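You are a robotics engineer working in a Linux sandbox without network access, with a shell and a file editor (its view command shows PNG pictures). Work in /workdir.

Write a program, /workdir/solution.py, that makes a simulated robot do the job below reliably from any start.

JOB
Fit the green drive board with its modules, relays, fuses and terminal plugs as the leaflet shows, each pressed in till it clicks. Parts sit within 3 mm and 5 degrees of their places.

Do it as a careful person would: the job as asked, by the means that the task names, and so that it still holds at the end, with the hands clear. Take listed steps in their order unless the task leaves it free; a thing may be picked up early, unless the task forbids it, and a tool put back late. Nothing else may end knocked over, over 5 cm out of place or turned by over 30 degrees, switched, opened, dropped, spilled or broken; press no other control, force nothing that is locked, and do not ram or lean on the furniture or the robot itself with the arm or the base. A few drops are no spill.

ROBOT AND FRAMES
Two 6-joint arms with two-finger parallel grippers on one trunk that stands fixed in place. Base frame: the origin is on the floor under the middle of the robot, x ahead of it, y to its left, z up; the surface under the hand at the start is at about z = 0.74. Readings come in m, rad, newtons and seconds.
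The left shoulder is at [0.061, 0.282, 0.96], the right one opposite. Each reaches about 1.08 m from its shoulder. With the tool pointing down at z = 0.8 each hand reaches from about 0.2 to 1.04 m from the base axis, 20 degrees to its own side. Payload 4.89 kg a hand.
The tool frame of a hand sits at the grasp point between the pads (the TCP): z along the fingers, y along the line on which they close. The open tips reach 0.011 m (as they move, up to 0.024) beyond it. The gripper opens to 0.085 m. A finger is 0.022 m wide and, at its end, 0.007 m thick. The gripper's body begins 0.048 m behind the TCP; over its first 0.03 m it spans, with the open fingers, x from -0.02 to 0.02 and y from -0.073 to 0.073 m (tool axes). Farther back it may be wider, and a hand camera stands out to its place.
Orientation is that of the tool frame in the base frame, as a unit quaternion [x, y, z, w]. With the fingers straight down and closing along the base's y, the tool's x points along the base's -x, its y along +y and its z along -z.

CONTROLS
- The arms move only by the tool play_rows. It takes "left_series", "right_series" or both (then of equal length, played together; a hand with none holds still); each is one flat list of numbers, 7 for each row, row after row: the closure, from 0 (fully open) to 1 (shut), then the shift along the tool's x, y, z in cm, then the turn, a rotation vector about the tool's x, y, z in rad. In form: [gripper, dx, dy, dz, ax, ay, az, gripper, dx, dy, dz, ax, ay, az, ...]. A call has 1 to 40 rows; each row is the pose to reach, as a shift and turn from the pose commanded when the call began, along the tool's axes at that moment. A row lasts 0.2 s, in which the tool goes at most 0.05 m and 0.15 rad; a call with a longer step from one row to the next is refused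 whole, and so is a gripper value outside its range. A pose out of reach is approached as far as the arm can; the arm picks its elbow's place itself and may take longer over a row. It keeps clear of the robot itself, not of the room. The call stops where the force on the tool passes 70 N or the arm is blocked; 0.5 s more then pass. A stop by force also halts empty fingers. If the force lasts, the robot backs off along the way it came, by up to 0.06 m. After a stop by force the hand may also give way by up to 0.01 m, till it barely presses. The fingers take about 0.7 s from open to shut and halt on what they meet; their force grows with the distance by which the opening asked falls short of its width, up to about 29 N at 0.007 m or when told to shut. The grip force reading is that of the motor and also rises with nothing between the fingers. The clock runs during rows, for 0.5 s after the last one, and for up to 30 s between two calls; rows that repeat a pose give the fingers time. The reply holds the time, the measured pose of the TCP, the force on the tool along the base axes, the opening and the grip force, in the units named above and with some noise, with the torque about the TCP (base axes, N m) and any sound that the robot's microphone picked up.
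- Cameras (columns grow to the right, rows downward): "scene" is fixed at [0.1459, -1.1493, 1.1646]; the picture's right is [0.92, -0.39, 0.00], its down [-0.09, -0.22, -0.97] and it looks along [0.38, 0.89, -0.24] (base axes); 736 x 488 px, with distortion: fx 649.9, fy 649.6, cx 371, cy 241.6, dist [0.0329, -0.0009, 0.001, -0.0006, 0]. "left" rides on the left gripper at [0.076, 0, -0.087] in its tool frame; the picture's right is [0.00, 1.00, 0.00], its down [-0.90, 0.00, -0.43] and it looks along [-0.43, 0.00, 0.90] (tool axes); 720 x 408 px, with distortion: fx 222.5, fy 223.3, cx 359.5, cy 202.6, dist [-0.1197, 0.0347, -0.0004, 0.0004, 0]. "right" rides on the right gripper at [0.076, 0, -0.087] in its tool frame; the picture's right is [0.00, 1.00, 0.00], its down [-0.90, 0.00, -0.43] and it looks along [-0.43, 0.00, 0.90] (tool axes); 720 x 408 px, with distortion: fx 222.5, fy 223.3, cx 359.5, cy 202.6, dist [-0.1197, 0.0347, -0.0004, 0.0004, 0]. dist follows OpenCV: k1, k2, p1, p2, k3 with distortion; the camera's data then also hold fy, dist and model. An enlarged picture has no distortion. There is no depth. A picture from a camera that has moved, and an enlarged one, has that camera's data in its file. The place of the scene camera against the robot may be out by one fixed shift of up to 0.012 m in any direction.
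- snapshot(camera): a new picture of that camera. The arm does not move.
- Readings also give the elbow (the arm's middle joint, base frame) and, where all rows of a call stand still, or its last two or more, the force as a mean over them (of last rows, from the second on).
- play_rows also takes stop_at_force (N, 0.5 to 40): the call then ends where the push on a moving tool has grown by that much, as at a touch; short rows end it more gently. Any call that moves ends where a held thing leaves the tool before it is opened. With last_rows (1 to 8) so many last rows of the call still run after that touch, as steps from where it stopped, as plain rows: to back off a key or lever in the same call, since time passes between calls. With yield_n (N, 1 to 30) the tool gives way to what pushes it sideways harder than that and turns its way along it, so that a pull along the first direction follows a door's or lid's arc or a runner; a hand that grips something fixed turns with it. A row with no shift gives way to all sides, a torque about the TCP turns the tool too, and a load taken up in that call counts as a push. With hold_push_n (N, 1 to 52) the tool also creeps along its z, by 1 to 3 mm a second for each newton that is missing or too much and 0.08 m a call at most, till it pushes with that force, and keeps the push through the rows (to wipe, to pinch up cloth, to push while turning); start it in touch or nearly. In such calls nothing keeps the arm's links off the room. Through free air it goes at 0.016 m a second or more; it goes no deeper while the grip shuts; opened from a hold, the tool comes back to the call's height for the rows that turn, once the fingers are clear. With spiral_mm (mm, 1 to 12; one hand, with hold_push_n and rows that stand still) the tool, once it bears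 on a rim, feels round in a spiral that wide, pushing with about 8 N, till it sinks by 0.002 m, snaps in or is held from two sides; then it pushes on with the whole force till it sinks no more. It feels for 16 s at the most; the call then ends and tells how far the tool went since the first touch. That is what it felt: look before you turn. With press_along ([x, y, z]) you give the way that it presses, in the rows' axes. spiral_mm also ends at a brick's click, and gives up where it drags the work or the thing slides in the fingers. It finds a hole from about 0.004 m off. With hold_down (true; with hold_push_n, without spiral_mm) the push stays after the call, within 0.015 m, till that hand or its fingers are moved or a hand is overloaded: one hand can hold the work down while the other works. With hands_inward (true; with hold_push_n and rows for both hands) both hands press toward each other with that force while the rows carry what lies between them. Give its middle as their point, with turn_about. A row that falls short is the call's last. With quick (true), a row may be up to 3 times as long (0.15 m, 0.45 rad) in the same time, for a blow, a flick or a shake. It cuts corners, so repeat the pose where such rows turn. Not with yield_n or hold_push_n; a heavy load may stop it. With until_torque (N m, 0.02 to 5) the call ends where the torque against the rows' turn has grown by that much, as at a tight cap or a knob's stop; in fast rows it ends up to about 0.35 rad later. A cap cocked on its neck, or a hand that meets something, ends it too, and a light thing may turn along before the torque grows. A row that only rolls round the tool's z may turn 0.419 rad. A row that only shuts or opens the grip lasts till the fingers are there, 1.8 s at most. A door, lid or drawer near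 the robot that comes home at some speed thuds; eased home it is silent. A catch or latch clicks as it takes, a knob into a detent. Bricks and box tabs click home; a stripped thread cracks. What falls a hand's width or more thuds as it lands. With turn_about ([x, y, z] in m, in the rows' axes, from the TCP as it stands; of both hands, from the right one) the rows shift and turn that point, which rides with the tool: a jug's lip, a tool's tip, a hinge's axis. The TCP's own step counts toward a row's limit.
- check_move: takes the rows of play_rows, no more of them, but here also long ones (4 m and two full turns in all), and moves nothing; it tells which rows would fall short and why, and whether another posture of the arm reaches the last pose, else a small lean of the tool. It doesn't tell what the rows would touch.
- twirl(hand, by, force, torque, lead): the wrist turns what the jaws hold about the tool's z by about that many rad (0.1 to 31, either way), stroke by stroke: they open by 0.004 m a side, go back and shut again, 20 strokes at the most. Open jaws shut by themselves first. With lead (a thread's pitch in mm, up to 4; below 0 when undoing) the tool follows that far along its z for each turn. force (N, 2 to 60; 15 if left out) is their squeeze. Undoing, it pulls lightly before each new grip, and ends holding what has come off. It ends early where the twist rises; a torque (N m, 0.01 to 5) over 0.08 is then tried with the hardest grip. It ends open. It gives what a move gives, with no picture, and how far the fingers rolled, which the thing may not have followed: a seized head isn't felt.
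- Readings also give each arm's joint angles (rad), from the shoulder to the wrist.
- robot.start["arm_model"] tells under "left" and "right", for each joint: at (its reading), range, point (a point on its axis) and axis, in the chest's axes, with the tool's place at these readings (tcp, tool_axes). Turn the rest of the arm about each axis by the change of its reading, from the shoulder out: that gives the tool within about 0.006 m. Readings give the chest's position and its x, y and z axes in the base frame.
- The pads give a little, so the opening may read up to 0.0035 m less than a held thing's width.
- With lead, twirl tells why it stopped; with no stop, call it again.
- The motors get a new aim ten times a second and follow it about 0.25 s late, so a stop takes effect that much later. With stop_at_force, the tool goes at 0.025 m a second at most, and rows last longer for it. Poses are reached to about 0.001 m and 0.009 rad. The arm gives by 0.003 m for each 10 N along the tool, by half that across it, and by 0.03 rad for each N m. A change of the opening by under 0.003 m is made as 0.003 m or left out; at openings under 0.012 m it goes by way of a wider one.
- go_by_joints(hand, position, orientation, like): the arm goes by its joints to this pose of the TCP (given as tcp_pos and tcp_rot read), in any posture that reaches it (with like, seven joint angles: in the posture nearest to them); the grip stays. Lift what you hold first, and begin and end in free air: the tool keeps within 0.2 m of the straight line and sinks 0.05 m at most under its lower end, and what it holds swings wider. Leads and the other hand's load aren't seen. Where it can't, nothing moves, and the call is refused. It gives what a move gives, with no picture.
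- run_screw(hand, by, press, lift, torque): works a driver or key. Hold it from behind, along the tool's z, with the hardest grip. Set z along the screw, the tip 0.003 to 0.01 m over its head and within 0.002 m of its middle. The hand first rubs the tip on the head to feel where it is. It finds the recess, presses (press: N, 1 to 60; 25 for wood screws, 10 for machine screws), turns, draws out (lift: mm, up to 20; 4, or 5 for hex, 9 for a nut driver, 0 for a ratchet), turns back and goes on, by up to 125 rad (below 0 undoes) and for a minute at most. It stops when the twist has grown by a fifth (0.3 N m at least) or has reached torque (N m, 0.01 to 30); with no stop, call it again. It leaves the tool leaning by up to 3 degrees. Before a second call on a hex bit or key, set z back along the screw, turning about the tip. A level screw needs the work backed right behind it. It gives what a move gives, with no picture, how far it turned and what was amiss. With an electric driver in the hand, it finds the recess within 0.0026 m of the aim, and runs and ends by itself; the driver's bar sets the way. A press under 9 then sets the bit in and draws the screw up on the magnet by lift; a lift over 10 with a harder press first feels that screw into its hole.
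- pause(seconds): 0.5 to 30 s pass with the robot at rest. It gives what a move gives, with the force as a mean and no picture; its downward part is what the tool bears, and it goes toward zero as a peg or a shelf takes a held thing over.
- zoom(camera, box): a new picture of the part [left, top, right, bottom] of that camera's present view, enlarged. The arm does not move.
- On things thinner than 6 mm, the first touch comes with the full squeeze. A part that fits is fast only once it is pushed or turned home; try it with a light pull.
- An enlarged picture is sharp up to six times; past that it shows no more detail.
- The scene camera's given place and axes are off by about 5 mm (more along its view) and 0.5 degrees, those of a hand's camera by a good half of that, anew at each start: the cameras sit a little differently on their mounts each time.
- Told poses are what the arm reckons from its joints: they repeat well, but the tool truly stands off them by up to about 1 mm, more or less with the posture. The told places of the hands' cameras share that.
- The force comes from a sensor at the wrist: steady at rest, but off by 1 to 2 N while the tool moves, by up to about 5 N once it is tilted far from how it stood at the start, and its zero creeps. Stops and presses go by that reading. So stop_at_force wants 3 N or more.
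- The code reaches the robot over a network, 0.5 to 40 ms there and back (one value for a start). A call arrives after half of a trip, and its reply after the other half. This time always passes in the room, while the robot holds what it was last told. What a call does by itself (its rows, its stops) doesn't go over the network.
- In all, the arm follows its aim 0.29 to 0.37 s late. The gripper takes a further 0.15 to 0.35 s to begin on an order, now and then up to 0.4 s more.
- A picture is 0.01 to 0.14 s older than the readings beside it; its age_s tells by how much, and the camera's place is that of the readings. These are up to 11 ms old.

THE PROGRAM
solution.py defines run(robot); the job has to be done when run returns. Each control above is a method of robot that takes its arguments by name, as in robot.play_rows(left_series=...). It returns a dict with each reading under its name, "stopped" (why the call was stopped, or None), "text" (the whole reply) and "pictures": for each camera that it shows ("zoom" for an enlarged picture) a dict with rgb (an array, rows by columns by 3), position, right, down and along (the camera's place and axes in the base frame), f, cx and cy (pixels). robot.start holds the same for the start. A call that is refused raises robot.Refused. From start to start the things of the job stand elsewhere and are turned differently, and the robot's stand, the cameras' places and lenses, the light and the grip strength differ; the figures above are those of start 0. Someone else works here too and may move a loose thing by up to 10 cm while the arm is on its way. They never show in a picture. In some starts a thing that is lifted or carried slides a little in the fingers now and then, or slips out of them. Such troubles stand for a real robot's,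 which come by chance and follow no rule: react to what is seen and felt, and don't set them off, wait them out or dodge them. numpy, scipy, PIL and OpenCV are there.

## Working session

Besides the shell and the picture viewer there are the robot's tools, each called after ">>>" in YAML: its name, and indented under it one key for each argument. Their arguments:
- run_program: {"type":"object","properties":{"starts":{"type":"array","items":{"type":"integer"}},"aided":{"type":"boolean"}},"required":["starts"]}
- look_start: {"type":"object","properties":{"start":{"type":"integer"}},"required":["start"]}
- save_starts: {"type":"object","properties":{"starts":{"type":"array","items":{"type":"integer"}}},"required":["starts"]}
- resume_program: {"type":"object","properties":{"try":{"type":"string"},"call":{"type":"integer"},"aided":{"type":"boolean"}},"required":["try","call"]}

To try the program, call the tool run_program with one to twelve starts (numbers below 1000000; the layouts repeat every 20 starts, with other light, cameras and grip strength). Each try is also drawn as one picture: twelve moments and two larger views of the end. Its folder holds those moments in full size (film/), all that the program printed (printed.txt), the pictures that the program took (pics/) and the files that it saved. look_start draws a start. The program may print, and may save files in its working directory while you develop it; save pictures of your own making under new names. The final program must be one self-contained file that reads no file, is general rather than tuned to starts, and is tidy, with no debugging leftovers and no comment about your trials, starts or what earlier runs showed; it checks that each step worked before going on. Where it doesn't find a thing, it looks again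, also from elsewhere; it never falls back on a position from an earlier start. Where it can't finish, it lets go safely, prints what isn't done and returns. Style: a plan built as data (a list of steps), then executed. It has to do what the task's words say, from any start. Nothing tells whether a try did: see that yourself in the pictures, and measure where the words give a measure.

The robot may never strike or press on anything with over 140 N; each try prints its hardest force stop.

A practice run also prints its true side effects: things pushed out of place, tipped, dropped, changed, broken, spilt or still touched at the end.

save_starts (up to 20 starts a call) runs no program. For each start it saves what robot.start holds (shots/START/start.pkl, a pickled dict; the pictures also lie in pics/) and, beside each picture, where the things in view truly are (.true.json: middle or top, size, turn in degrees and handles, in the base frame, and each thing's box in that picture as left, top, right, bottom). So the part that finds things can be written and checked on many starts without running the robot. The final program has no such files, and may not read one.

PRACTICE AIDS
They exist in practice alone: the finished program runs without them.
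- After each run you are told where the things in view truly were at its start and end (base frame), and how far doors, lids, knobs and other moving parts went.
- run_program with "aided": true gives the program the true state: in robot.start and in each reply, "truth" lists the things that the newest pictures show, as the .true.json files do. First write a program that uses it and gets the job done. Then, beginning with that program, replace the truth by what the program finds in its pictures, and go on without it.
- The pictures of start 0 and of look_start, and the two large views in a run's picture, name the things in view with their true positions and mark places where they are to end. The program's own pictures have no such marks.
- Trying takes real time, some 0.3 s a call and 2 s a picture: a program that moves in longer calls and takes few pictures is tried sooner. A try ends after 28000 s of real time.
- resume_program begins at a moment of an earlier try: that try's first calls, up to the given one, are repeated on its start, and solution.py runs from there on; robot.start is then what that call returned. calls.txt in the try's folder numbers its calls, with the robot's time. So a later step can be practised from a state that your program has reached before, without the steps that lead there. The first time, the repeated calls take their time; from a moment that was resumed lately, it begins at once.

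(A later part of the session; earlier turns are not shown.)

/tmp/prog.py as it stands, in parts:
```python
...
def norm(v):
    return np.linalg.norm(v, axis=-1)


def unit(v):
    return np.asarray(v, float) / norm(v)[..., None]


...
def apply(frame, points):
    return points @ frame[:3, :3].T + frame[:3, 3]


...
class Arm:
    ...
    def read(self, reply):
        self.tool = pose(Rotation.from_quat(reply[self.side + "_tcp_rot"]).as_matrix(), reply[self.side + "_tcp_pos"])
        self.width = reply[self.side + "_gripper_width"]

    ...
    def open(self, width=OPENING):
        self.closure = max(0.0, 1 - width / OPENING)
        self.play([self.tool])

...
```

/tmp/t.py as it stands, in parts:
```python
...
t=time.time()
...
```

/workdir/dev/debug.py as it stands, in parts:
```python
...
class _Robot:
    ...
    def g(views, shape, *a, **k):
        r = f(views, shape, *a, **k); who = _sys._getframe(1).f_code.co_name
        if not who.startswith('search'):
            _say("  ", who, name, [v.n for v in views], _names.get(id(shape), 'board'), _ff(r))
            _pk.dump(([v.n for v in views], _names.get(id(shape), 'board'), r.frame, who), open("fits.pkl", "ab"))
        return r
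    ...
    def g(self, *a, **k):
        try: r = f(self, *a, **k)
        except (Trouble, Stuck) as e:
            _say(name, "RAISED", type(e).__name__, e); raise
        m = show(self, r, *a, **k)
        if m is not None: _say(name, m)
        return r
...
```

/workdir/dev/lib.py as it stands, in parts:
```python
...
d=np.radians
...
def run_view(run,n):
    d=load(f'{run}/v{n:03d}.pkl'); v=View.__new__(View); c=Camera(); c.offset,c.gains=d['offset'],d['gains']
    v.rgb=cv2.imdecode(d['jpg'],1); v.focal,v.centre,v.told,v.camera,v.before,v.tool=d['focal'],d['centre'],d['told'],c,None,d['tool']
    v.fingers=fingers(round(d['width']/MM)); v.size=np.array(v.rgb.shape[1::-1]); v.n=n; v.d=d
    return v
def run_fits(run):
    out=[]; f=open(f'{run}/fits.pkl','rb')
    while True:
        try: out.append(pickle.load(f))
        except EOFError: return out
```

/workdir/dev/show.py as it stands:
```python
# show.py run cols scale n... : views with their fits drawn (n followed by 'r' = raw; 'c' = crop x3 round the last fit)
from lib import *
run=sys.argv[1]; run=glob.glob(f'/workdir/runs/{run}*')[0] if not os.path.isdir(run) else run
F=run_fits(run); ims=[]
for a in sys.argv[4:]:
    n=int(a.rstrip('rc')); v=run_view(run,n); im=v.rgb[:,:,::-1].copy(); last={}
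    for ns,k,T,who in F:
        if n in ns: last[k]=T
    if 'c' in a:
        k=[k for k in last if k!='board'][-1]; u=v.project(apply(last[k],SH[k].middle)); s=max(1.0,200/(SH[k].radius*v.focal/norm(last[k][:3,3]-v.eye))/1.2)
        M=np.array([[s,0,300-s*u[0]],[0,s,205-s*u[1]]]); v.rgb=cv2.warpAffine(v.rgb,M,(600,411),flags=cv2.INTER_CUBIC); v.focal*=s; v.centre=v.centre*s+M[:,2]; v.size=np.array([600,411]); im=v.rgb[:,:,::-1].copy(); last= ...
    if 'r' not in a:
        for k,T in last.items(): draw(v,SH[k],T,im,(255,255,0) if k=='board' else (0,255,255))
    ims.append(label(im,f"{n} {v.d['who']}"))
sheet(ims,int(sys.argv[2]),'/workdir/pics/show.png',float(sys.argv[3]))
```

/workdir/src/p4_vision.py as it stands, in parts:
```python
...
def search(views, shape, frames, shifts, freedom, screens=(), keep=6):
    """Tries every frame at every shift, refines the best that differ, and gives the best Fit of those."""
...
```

View /workdir/pics/show.png

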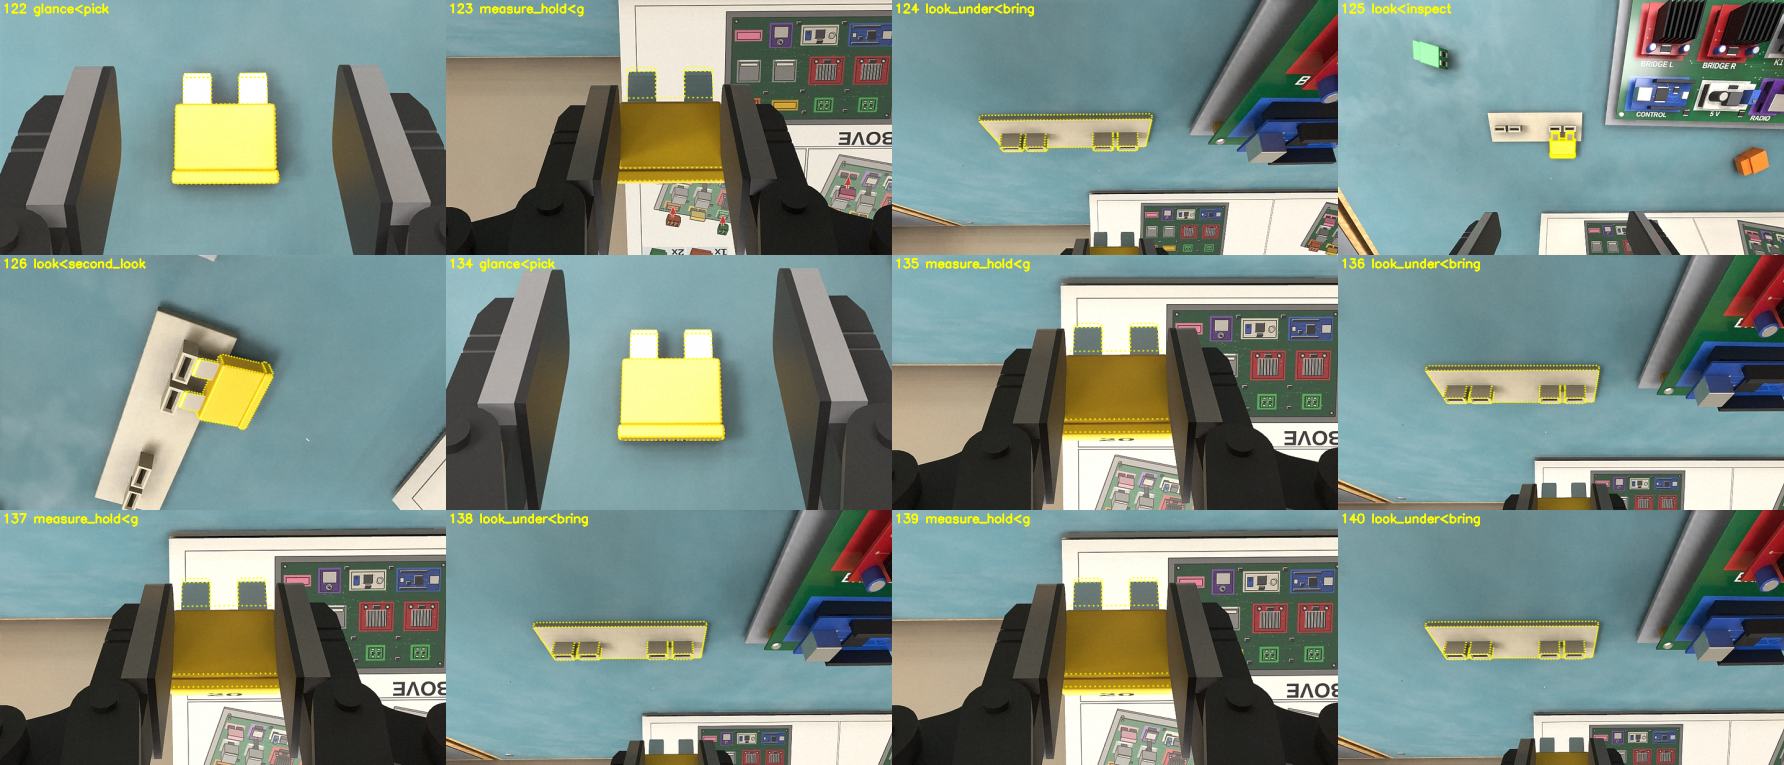

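```bash
cd /workdir/dev && cat > t_stand.py <<'E'
from lib import *
import re
for run in sorted(glob.glob('/workdir/runs/'+sys.argv[1])):
    F=run_fits(run); print(run[-6:])
    log=open(run+'/log.txt').read().split('\n')
    for ns,k,T,w in F:
        if k=='stand' and w=='track':
            v=run_view(run,ns[0]); ts=[t for t in v.d['truth'] if t['name']=='fuse stand']
            if not ts: continue
            s=v.eye-T[:3,3]; el=np.degrees(atan2(s[2],norm(s[:2]))); s[2]=0; s=unit(s); e=(T[:3,3]-ts[0]['centre'])*1e3
            hold=[T2 for n2,k2,T2,w2 in F if w2=='measure_hold' and n2[0]==ns[0]-1][0]; kk=[k2 for n2,k2,T2,w2 in F if w2=='measure_hold' and n2[0]==ns[0]-1][0]
            tf=[t for t in run_view(run,ns[0]-1).d['truth'] if t['name']==kk]
            ef=(apply(hold,Z*0.0153)-tf[0]['centre'])*1e3 if tf else np.full(3,np.nan)
            res=[l for l in log if f' v{ns[0]} ' in l and ('set_down' in l or "'stop_at_force': 3" in l)]
            z=[re.search(r'\} \[(.*?)\]',l)[1].split()[2] for l in res if 'rows' in l]; g=[l.split()[-1].strip(']') or l.split()[-2] for l in res if 'set_down' in l]
            print('  ',ns[0],v.d['side'],'elev %.0f stand err toward eye %.1f | fuse err toward eye %.1f z %.1f tilt %s'%(el,e[:2]@s[:2],ef@s,ef[2],tf and tf[0]['tilt']),'left',round(float(z[0])-float(g[0]),1) if z and g else None)
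E
python3 t_stand.py '016*'; cd ..; python3 dev/show.py 016_start0 3 0.8 35r 37r 39r
```

```text
start0
   112 left elev 77 stand err toward eye 0.9 | fuse err toward eye -0.0 z -3.4 tilt 1 left -2.3
   124 right elev 33 stand err toward eye -0.6 | fuse err toward eye 2.4 z -0.3 tilt 1 left 0.9
   136 right elev 39 stand err toward eye -0.6 | fuse err toward eye -0.0 z -0.5 tilt 1 left 8.4
   138 right elev 39 stand err toward eye -0.6 | fuse err toward eye 0.8 z 0.2 tilt 0 left 8.6
   140 right elev 39 stand err toward eye -0.9 | fuse err toward eye 0.1 z 0.1 tilt 0 left 9.2
   142 right elev 39 stand err toward eye -0.8 | fuse err toward eye 0.2 z 0.8 tilt 0 left 0.5
   157 right elev 36 stand err toward eye -0.6 | fuse err toward eye 0.6 z 0.1 tilt 6 left None
   169 right elev 33 stand err toward eye -0.2 | fuse err toward eye -0.1 z 0.1 tilt 1 left 0.7
start1
   103 right elev 77 stand err toward eye 0.9 | fuse err toward eye 0.5 z -1.9 tilt 0 left None
   115 right elev 77 stand err toward eye 1.0 | fuse err toward eye 1.3 z -1.1 tilt 0 left 8.0
   117 right elev 74 stand err toward eye 0.8 | fuse err toward eye 1.0 z -0.9 tilt 6 left 8.4
   119 right elev 74 stand err toward eye 1.0 | fuse err toward eye 0.8 z -1.1 tilt 6 left -0.4
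   133 right elev 77 stand err toward eye 0.9 | fuse err toward eye 1.0 z -1.8 tilt 0 left 7.1
   135 right elev 74 stand err toward eye 1.6 | fuse err toward eye 1.1 z -1.7 tilt 5 left 6.7
   137 right elev 74 stand err toward eye 1.5 | fuse err toward eye 0.9 z -1.7 tilt 5 left -0.7
start2
   98 right elev 76 stand err toward eye 0.9 | fuse err toward eye -0.4 z -1.9 tilt 1 left -1.3
   110 right elev 74 stand err toward eye 0.4 | fuse err toward eye 0.4 z -1.3 tilt 0 left -0.7
start3
   128 right elev 32 stand err toward eye -0.9 | fuse err toward eye 0.7 z -0.3 tilt 5 left 1.1
   138 right elev 39 stand err toward eye -1.2 | fuse err toward eye 0.1 z 0.6 tilt 1 left 9.3
   140 right elev 39 stand err toward eye -0.5 | fuse err toward eye -0.7 z 0.8 tilt 1 left 1.4
   152 right elev 77 stand err toward eye -0.5 | fuse err toward eye -0.5 z -1.2 tilt 1 left -0.3
```

View /workdir/pics/show.png

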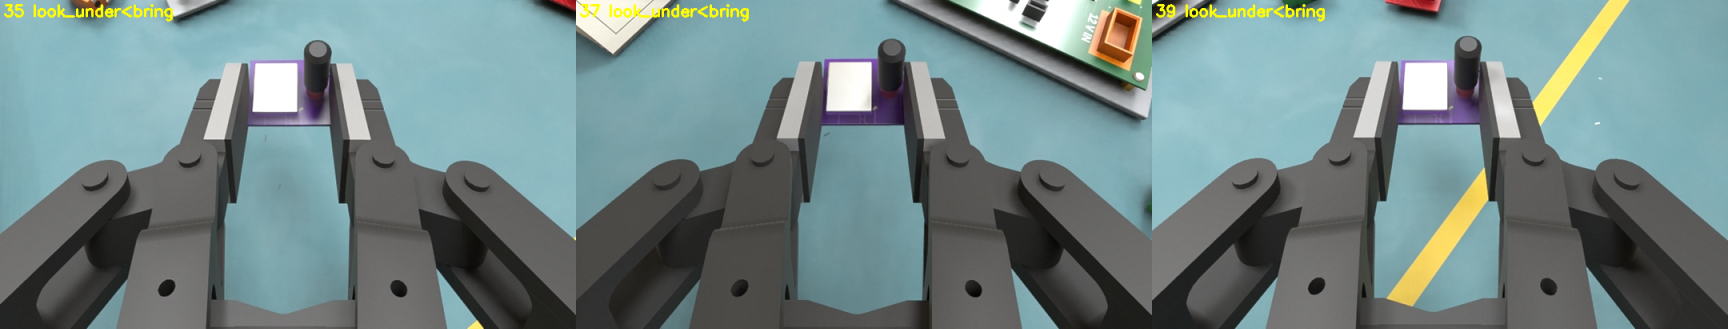

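```bash
cd /workdir; wc -l src/*; ls runs | tail -8; cat src/p1*; cat src/p2*
```

```text
  244 src/p1_geometry.py
  100 src/p2_models.py
   97 src/p3_robot_model.py
  392 src/p4_vision.py
  103 src/p5_map.py
   64 src/p6_grasps.py
  153 src/p7_arm.py
  143 src/p8_planning.py
  486 src/p9_job.py
 1782 total
014_start0
014_start2
014_start3
015_start3
016_start0
016_start1
016_start2
016_start3
"""Fits the drive board with its modules, relays, fuses and terminal plugs, in the leaflet's order.

Things are found by fitting solid models to the pictures of the hand cameras, which are first
calibrated on the board. A part that lies is stood up (a fuse in its stand), then taken from above
and pressed into its socket. Lengths are in metres, those of the solid models in millimetres.
"""
from collections import namedtuple
from contextlib import suppress
from functools import cached_property, lru_cache, partial
from itertools import islice, product
from math import acos, asin, atan2, cos, hypot, pi, radians, sin, sqrt

import cv2
import numpy as np
from numpy.lib.stride_tricks import sliding_window_view
from scipy.optimize import least_squares
from scipy.spatial import ConvexHull
from scipy.spatial.transform import Rotation

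Step = namedtuple("Step", "name kind x y")  # x, y: the socket's place on the board, in mm

PLAN = [
    Step("controller module", "controller", -70, -46),
    Step("converter module", "converter", -5, -46),
    Step("radio module", "radio", 44, -46),
    Step("bridge module L", "bridge", -75, 2),
    Step("bridge module R", "bridge", -17, 2),
    Step("relay K1", "relay", 37, 2),
    Step("relay K2", "relay", 83, 2),
    Step("pink fuse (4 A)", "pink fuse", 85, -46),
    Step("yellow fuse (20 A)", "yellow fuse", 34, 50),
    Step("orange plug (12 V IN)", "orange plug", 83, 50),
    Step("green plug (MOTOR L)", "green plug", -75, 50),
    Step("green plug (MOTOR R)", "green plug", -17, 50),
]

MM = 1e-3
TABLE = 0.74  # height of the bench
DECK = 18.5  # height of the board's face over the bench, in mm
X, Y, Z = np.eye(3)


class Trouble(Exception):
    """Something did not go as planned; the step is taken up again from a fresh look."""


class Unseen(Trouble):
    """A thing is not to be seen where it was looked for."""


class Stuck(Exception):
    """The step cannot be done."""


# ---------------------------------------------------------------- poses (4 x 4 matrices)

def norm(v):
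    return np.linalg.norm(v, axis=-1)


def unit(v):
    return np.asarray(v, float) / norm(v)[..., None]


def turn(vector):
    return cv2.Rodrigues(np.asarray(vector, float))[0]


def rotation_vector(rotation):
    return Rotation.from_matrix(rotation).as_rotvec()


def pose(rotation=np.eye(3), position=0.0):
    result = np.eye(4)
    result[:3, :3], result[:3, 3] = rotation, position
    return result


def inverse(frame):
    return pose(frame[:3, :3].T, -frame[:3, :3].T @ frame[:3, 3])


def apply(frame, points):
    return points @ frame[:3, :3].T + frame[:3, 3]


def shifted(frame, by):
    return pose(frame[:3, :3], frame[:3, 3] + by)


def angle_between(a, b):
    return acos(np.clip((np.sum(a[:3, :3] * b[:3, :3]) - 1) / 2, -1, 1))


def aligning(a, b):
    """The shortest rotation that takes direction a to direction b."""
    axis = np.cross(a, b)
    if norm(axis) < 1e-6:
        return np.eye(3) if a @ b > 0 else turn(pi * unit(np.cross(a, np.eye(3)[abs(a).argmin()])))
    return turn(unit(axis) * atan2(norm(axis), a @ b))


def directions(count):
    """Unit vectors spread evenly over the sphere."""
    k = np.arange(count)
    z, azimuth = 1 - (2 * k + 1) / count, k * pi * (3 - sqrt(5))
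    return np.c_[np.sqrt(1 - z * z) * np.cos(azimuth), np.sqrt(1 - z * z) * np.sin(azimuth), z]


def grid(*axes):
    return np.stack(np.meshgrid(*axes, indexing="ij"), -1).reshape(-1, len(axes))


def steps(reach, pitch):
    return np.arange(-round(reach / pitch), round(reach / pitch) + 1) * pitch


# ---------------------------------------------------------------- solids and shapes

Solid = namedtuple("Solid", "colour lower upper radius")  # convex, between two rings of corners
SIGHT_LINES = directions(256)


def rectangle(x, y, z, length, width):
    return (np.array([[-1, -1, 0], [1, -1, 0], [1, 1, 0], [-1, 1, 0]]) * (length / 2, width / 2, 0) + (x, y, z)) * MM


def box(colour, x, y, length, width, bottom, top, radius=0.0):
    rings = (rectangle(x, y, z, length - 2 * radius, width - 2 * radius) for z in (bottom + radius, top - radius))
    return [Solid(colour, *rings, radius * MM)]


def rod(colour, x, y, diameter, bottom, top):
    a = np.arange(12) * pi / 6
    circle = np.c_[np.cos(a), np.sin(a), 0 * a] * diameter / 2
    return [Solid(colour, (circle + (x, y, bottom)) * MM, (circle + (x, y, top)) * MM, 0.0)]


def pin(colour, x, y, length, width, top, lead=1.2):
    """A box that stands on a chamfered end."""
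    less = min(1.6, 0.6 * min(length, width))
    end = Solid(colour, rectangle(x, y, 0, length - less, width - less), rectangle(x, y, lead, length, width), 0.0)
    return box(colour, x, y, length, width, lead, top) + [end]


class Shape:
    """A rigid thing made of convex solids. grain is the pitch at which it is sampled."""

    def __init__(self, solids, grain=1.25 * MM, symmetric=False):
        self.solids, self.grain, self.symmetric = solids, grain, symmetric
        self.colours = sorted({solid.colour for solid in solids})
        self.faces, edges, self.looks = [], [], {}
        for k, (_, lower, upper, radius) in enumerate(solids):
            after = np.roll(np.arange(len(lower)), -1)
            sides = unit(np.cross(lower[after] - lower, upper - lower))
            up = unit(np.cross(upper[1] - upper[0], upper[2] - upper[1]))
            normals = np.vstack([sides, -up, up])
            self.faces.append(np.c_[normals, np.sum(normals * np.vstack([lower, lower[0], upper[0]]), 1) + radius])
            for i, j in enumerate(after):
                edges += [(lower[i], lower[j], sides[i], -up, radius, k), (upper[i], upper[j], sides[i], up, radius, k),
                          (lower[i], upper[i], sides[i - 1], sides[i], radius, k)]
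        self.planes = np.vstack(self.faces)
        self.first_plane = np.cumsum([0] + [len(faces) for faces in self.faces[:-1]])
        start, end, *about = (np.array(column) for column in zip(*edges))
        counts = np.round(norm(end - start) / grain).astype(int)
        edge = np.repeat(np.arange(len(counts)), counts)
        share = np.concatenate([(np.arange(count) + 0.75) / (count + 0.5) for count in counts])
        self.edge_points = start[edge] + (end - start)[edge] * share[:, None]
        self.edge_ways = unit(end - start)[edge]
        self.normal_a, self.normal_b, self.edge_radius, self.edge_owner = (column[edge] for column in about)
        self.corners = np.vstack([np.vstack([s.lower, s.upper]) + s.radius * way
                                  for s in solids for way in (X, Y, Z, -X, -Y, -Z)])
        self.middle = (self.corners.min(0) + self.corners.max(0)) / 2
        self.radius = norm(self.corners - self.middle).max()

    def solids_at(self, frame):
        return [s._replace(lower=apply(frame, s.lower), upper=apply(frame, s.upper)) for s in self.solids]

    def centred(self, rotation, middle):
        """The pose that puts the shape's middle there."""
        return pose(rotation, middle - rotation @ self.middle)

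    def cast(self, eye, rays, margin=0.0):
        """How many ray lengths from the eye each ray meets each solid; inf where it misses."""
        slope = rays.astype("f4") @ self.planes[:, :3].T.astype("f4")
        slope[slope == 0] = 1e-9
        t = (self.planes[:, 3] + margin - self.planes[:, :3] @ eye).astype("f4") / slope
        near = np.maximum.reduceat(np.where(slope < 0, t, -np.inf), self.first_plane, axis=1)
        far = np.minimum.reduceat(np.where(slope > 0, t, np.inf), self.first_plane, axis=1)
        return np.where((near < far) & (near > 0), near, np.inf)

    def outline(self, eye):
        """Points of the edges that show from the eye, their directions, and how crisp they are."""
        back = eye - self.edge_points
        front_a, front_b = np.sum(back * self.normal_a, 1) > 0, np.sum(back * self.normal_b, 1) > 0
        rim = front_a != front_b
        i = np.flatnonzero(rim | (front_a & front_b & (np.sum(self.normal_a * self.normal_b, 1) < 0.5)))
        between, across = unit(self.normal_a[i] + self.normal_b[i]), unit(np.cross(self.edge_ways[i], back[i]))
        out = np.where(rim[i, None], across * np.sign(np.sum(across * between, 1))[:, None], between)
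        points = self.edge_points[i] + self.edge_radius[i, None] * out
        hits = self.cast(eye, points + 0.15 * MM * out - eye)
        hits[np.arange(len(i)), self.edge_owner[i]] = np.inf
        shown = hits.min(1) > 0.9995
        crisp = np.where(rim[i] | (self.edge_radius[i] == 0), 1.0, 0.25)
        return points[shown], self.edge_ways[i][shown], crisp[shown]

    def surface(self, eye, pitch):
        """Points of the surface on an even grid as seen from the eye, and their colours' numbers."""
        flat = grid(steps(self.radius, pitch), steps(self.radius, pitch), [0])
        rays = self.middle + flat[norm(flat) < self.radius] @ aligning(Z, unit(eye - self.middle)).T - eye
        hits = self.cast(eye, rays)
        met = np.isfinite(hits.min(1))
        colour = np.array([self.colours.index(solid.colour) for solid in self.solids])
        return eye + rays[met] * hits.min(1)[met, None], colour[hits.argmin(1)[met]]

    def look(self, eye):
        """Surface and outline for the nearest of a fixed set of sight lines."""
        k = (SIGHT_LINES @ (eye - self.middle)).argmax()
        if k not in self.looks:
            eye = self.middle + SIGHT_LINES[k] * 0.25
            points, ways, crisp = self.outline(eye)
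            self.looks[k] = self.surface(eye, 1.6 * self.grain) + (points[crisp == 1], ways[crisp == 1])
        return self.looks[k]

    @cached_property
    def centre_of_mass(self):
        cells = self.middle + grid(*[steps(self.radius, self.grain)] * 3)
        inside = [(cells @ faces[:, :3].T <= faces[:, 3]).all(1) for faces in self.faces]
        return cells[np.any(inside, axis=0)].mean(0)

    @cached_property
    def rests(self):
        """The poses in which it can lie on the plane z = 0, with its middle over the origin."""
        found = []
        for face in ConvexHull(self.corners).equations:
            rotation = aligning(face[:3], -Z)
            if all(rest[2, :3] @ rotation[2] < 0.998 for rest in found):
                points = (self.corners - self.centre_of_mass) @ rotation.T / MM
                feet = points[points[:, 2] < points[:, 2].min() + 0.02, :2].astype("f4")
                if cv2.pointPolygonTest(cv2.convexHull(feet), (0, 0), True) > 1.0:
                    found.append(self.centred(rotation, Z * -((self.corners - self.middle) @ rotation[2]).min()))
        return found


# ---------------------------------------------------------------- the things of the job
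# A part's frame has its origin between the ends of its pins; fitted, it has the board's axes.
# The first solid of each thing has the colour by which it is spotted.

def both(make):
    return make(-1) + make(1)


def controller():
    return (box("blue", 0, 0, 52, 26, 7, 8.6) + box("metal", -20, 0, 12, 11, 8.6, 19, 0.4)
            + box("black", 0, 0, 11, 11, 8.6, 10) + box("black", 13, 4, 5, 4, 8.6, 10)
            + box("white", 21.5, 0, 5, 6, 8.6, 11.6, 0.4) + both(lambda s: box("black", 6.5, 11 * s, 35, 2.6, 8.6, 17))
            + pin("black", 0, 9, 40, 4.4, 7) + pin("black", 0, -9, 24, 4.4, 7))


def converter():
    return (box("white", 0, 0, 42, 22, 7, 8.6) + rod("black", -15, 0, 9, 8.6, 21)
            + box("dark", 0, -2, 12, 12, 8.6, 16.5, 1.2) + box("blue", 14.5, 0, 7, 12, 8.6, 19, 0.3)
            + box("black", 0, 8, 8, 3, 8.6, 10.1) + pin("black", -16, 0, 4.4, 16, 7) + pin("black", 16, 0, 4.4, 10, 7))


def radio():
    return (box("purple", 0, 0, 24, 28, 7, 8.6) + box("metal", 0, -4.5, 18, 15, 8.6, 12, 0.4)
            + rod("brass", 0, 9, 6.5, 8.6, 15.5) + rod("black", 0, 9, 8, 15.5, 35.6)
            + pin("black", 0, 9.5, 16, 4.4, 7) + pin("black", 0, -9.5, 10, 4.4, 7))


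def bridge():
    fins = [fin for x in steps(12.35, 12.35 / 3) for fin in box("black", x, 2, 1.3, 22, 11.6, 27)]
    return (box("red", 0, 0, 40, 34, 7, 8.6) + box("black", 0, 2, 26, 22, 8.6, 11.6) + fins
            + box("black", 0, -13, 9, 4, 8.6, 10.1) + both(lambda s: rod("blue", 14 * s, -13, 6, 8.6, 15.3))
            + pin("black", 0, 12, 30, 4.4, 7) + pin("black", 0, -12, 16, 4.4, 7))


def relay():
    return (box("grey", 0, 0, 26, 26, 9, 34, 1.3) + box("white", 0, -9.5, 22, 4, 33.9, 34.15)
            + pin("brass", 0, -8, 6.4, 1.2, 9) + both(lambda s: pin("brass", 8.5 * s, 4, 1.2, 6.4, 9)))


def fuse(colour):
    return (box(colour, 0, 0, 28, 7.8, 9, 27.7, 0.6) + box(colour, 0, 0, 29.2, 8.8, 27.2, 30.6, 0.6)
            + both(lambda s: pin("metal", 8 * s, 0, 8, 1.2, 9)))


def plug(colour, poles):
    length = 7.6 * poles + 2
    solids = box(colour, 0, 0, length, 15, 8, 25, 0.8) + pin(colour, 0, 0, length - 2.4, 10, 8)
    for x in 7.6 * (np.arange(poles) - (poles - 1) / 2):
        solids += rod("dark", x, 0, 4.5, 24.9, 25.05) + both(lambda s: box("metal", x, 5 * s, 4.1, 2.4, 24.9, 25.6))
    return solids


def fuse_stand():
    return box("beige", 0, 0, 104, 32, 0, 3.6) + [
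        solid for x in (-38, -22, 22, 38) for solid in box("beige", x, 0, 12.9, 6, 3.6, 14)]


def bare_board():
    marks = {  # for each kind: the printed field (colour, length, width) and the sockets (colour, x, y, size)
        "controller": (("blue", 57, 31), [("black", 0, 9, 44, 8.3, 7.2), ("black", 0, -9, 28, 8.3, 7.2)]),
        "converter": (("white", 47, 27), [("black", -16, 0, 8.3, 20, 7.2), ("black", 16, 0, 8.3, 14, 7.2)]),
        "radio": (("purple", 29, 33), [("black", 0, 9.5, 20, 8.3, 7.2), ("black", 0, -9.5, 14, 8.3, 7.2)]),
        "bridge": (("red", 45, 39), [("black", 0, 12, 34, 8.3, 7.2), ("black", 0, -12, 20, 8.3, 7.2)]),
        "relay": (("grey", 31, 31), [("black", 0, -8, 10.4, 5.2, 9.3), ("black", -8.5, 4, 5.2, 10.4, 9.3),
                                     ("black", 8.5, 4, 5.2, 10.4, 9.3)]),
        "pink fuse": (("pink", 35, 15), [("black", -8, 0, 12, 5.2, 9.2), ("black", 8, 0, 12, 5.2, 9.2)]),
        "yellow fuse": (("yellow", 35, 15), [("black", -8, 0, 12, 5.2, 9.2), ("black", 8, 0, 12, 5.2, 9.2)]),
        "orange plug": (("orange", 33, 21), [("orange", 0, 0, 26.5, 14.2, 9)]),
        "green plug": (("green", 25, 21), [("green", 0, 0, 19, 14.2, 9)]),
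    }
    solids = box("pcb", 0, 0, 212, 140, DECK - 1.6, DECK) + box("grey", 0, 0, 228, 156, 0, 6.5)
    for step in PLAN:
        (paint, *size), sockets = marks[step.kind]
        solids += box(paint, step.x, step.y, *size, DECK - 0.2, DECK + 0.02)
        for colour, x, y, length, width, height in sockets:
            solids += box(colour, step.x + x, step.y + y, length, width, DECK, DECK + height)
    return solids


PARTS = {
    "controller": Shape(controller()),
    "converter": Shape(converter()),
    "radio": Shape(radio()),
    "bridge": Shape(bridge()),
    "relay": Shape(relay()),
    "pink fuse": Shape(fuse("pink"), symmetric=True),
    "yellow fuse": Shape(fuse("yellow"), symmetric=True),
    "orange plug": Shape(plug("orange", 3), symmetric=True),
    "green plug": Shape(plug("green", 2), symmetric=True),
}
STAND = Shape(fuse_stand(), 2 * MM, symmetric=True)
STAND_SLOTS = [pose(position=(x * MM, 0, 4.5 * MM)) for x in (-30, 30)]
BOARD_GRAIN = 3 * MM


def seat(step):
    """The pose of the fitted part in the board's frame."""
    return pose(position=np.array([step.x, step.y, DECK]) * MM)
```

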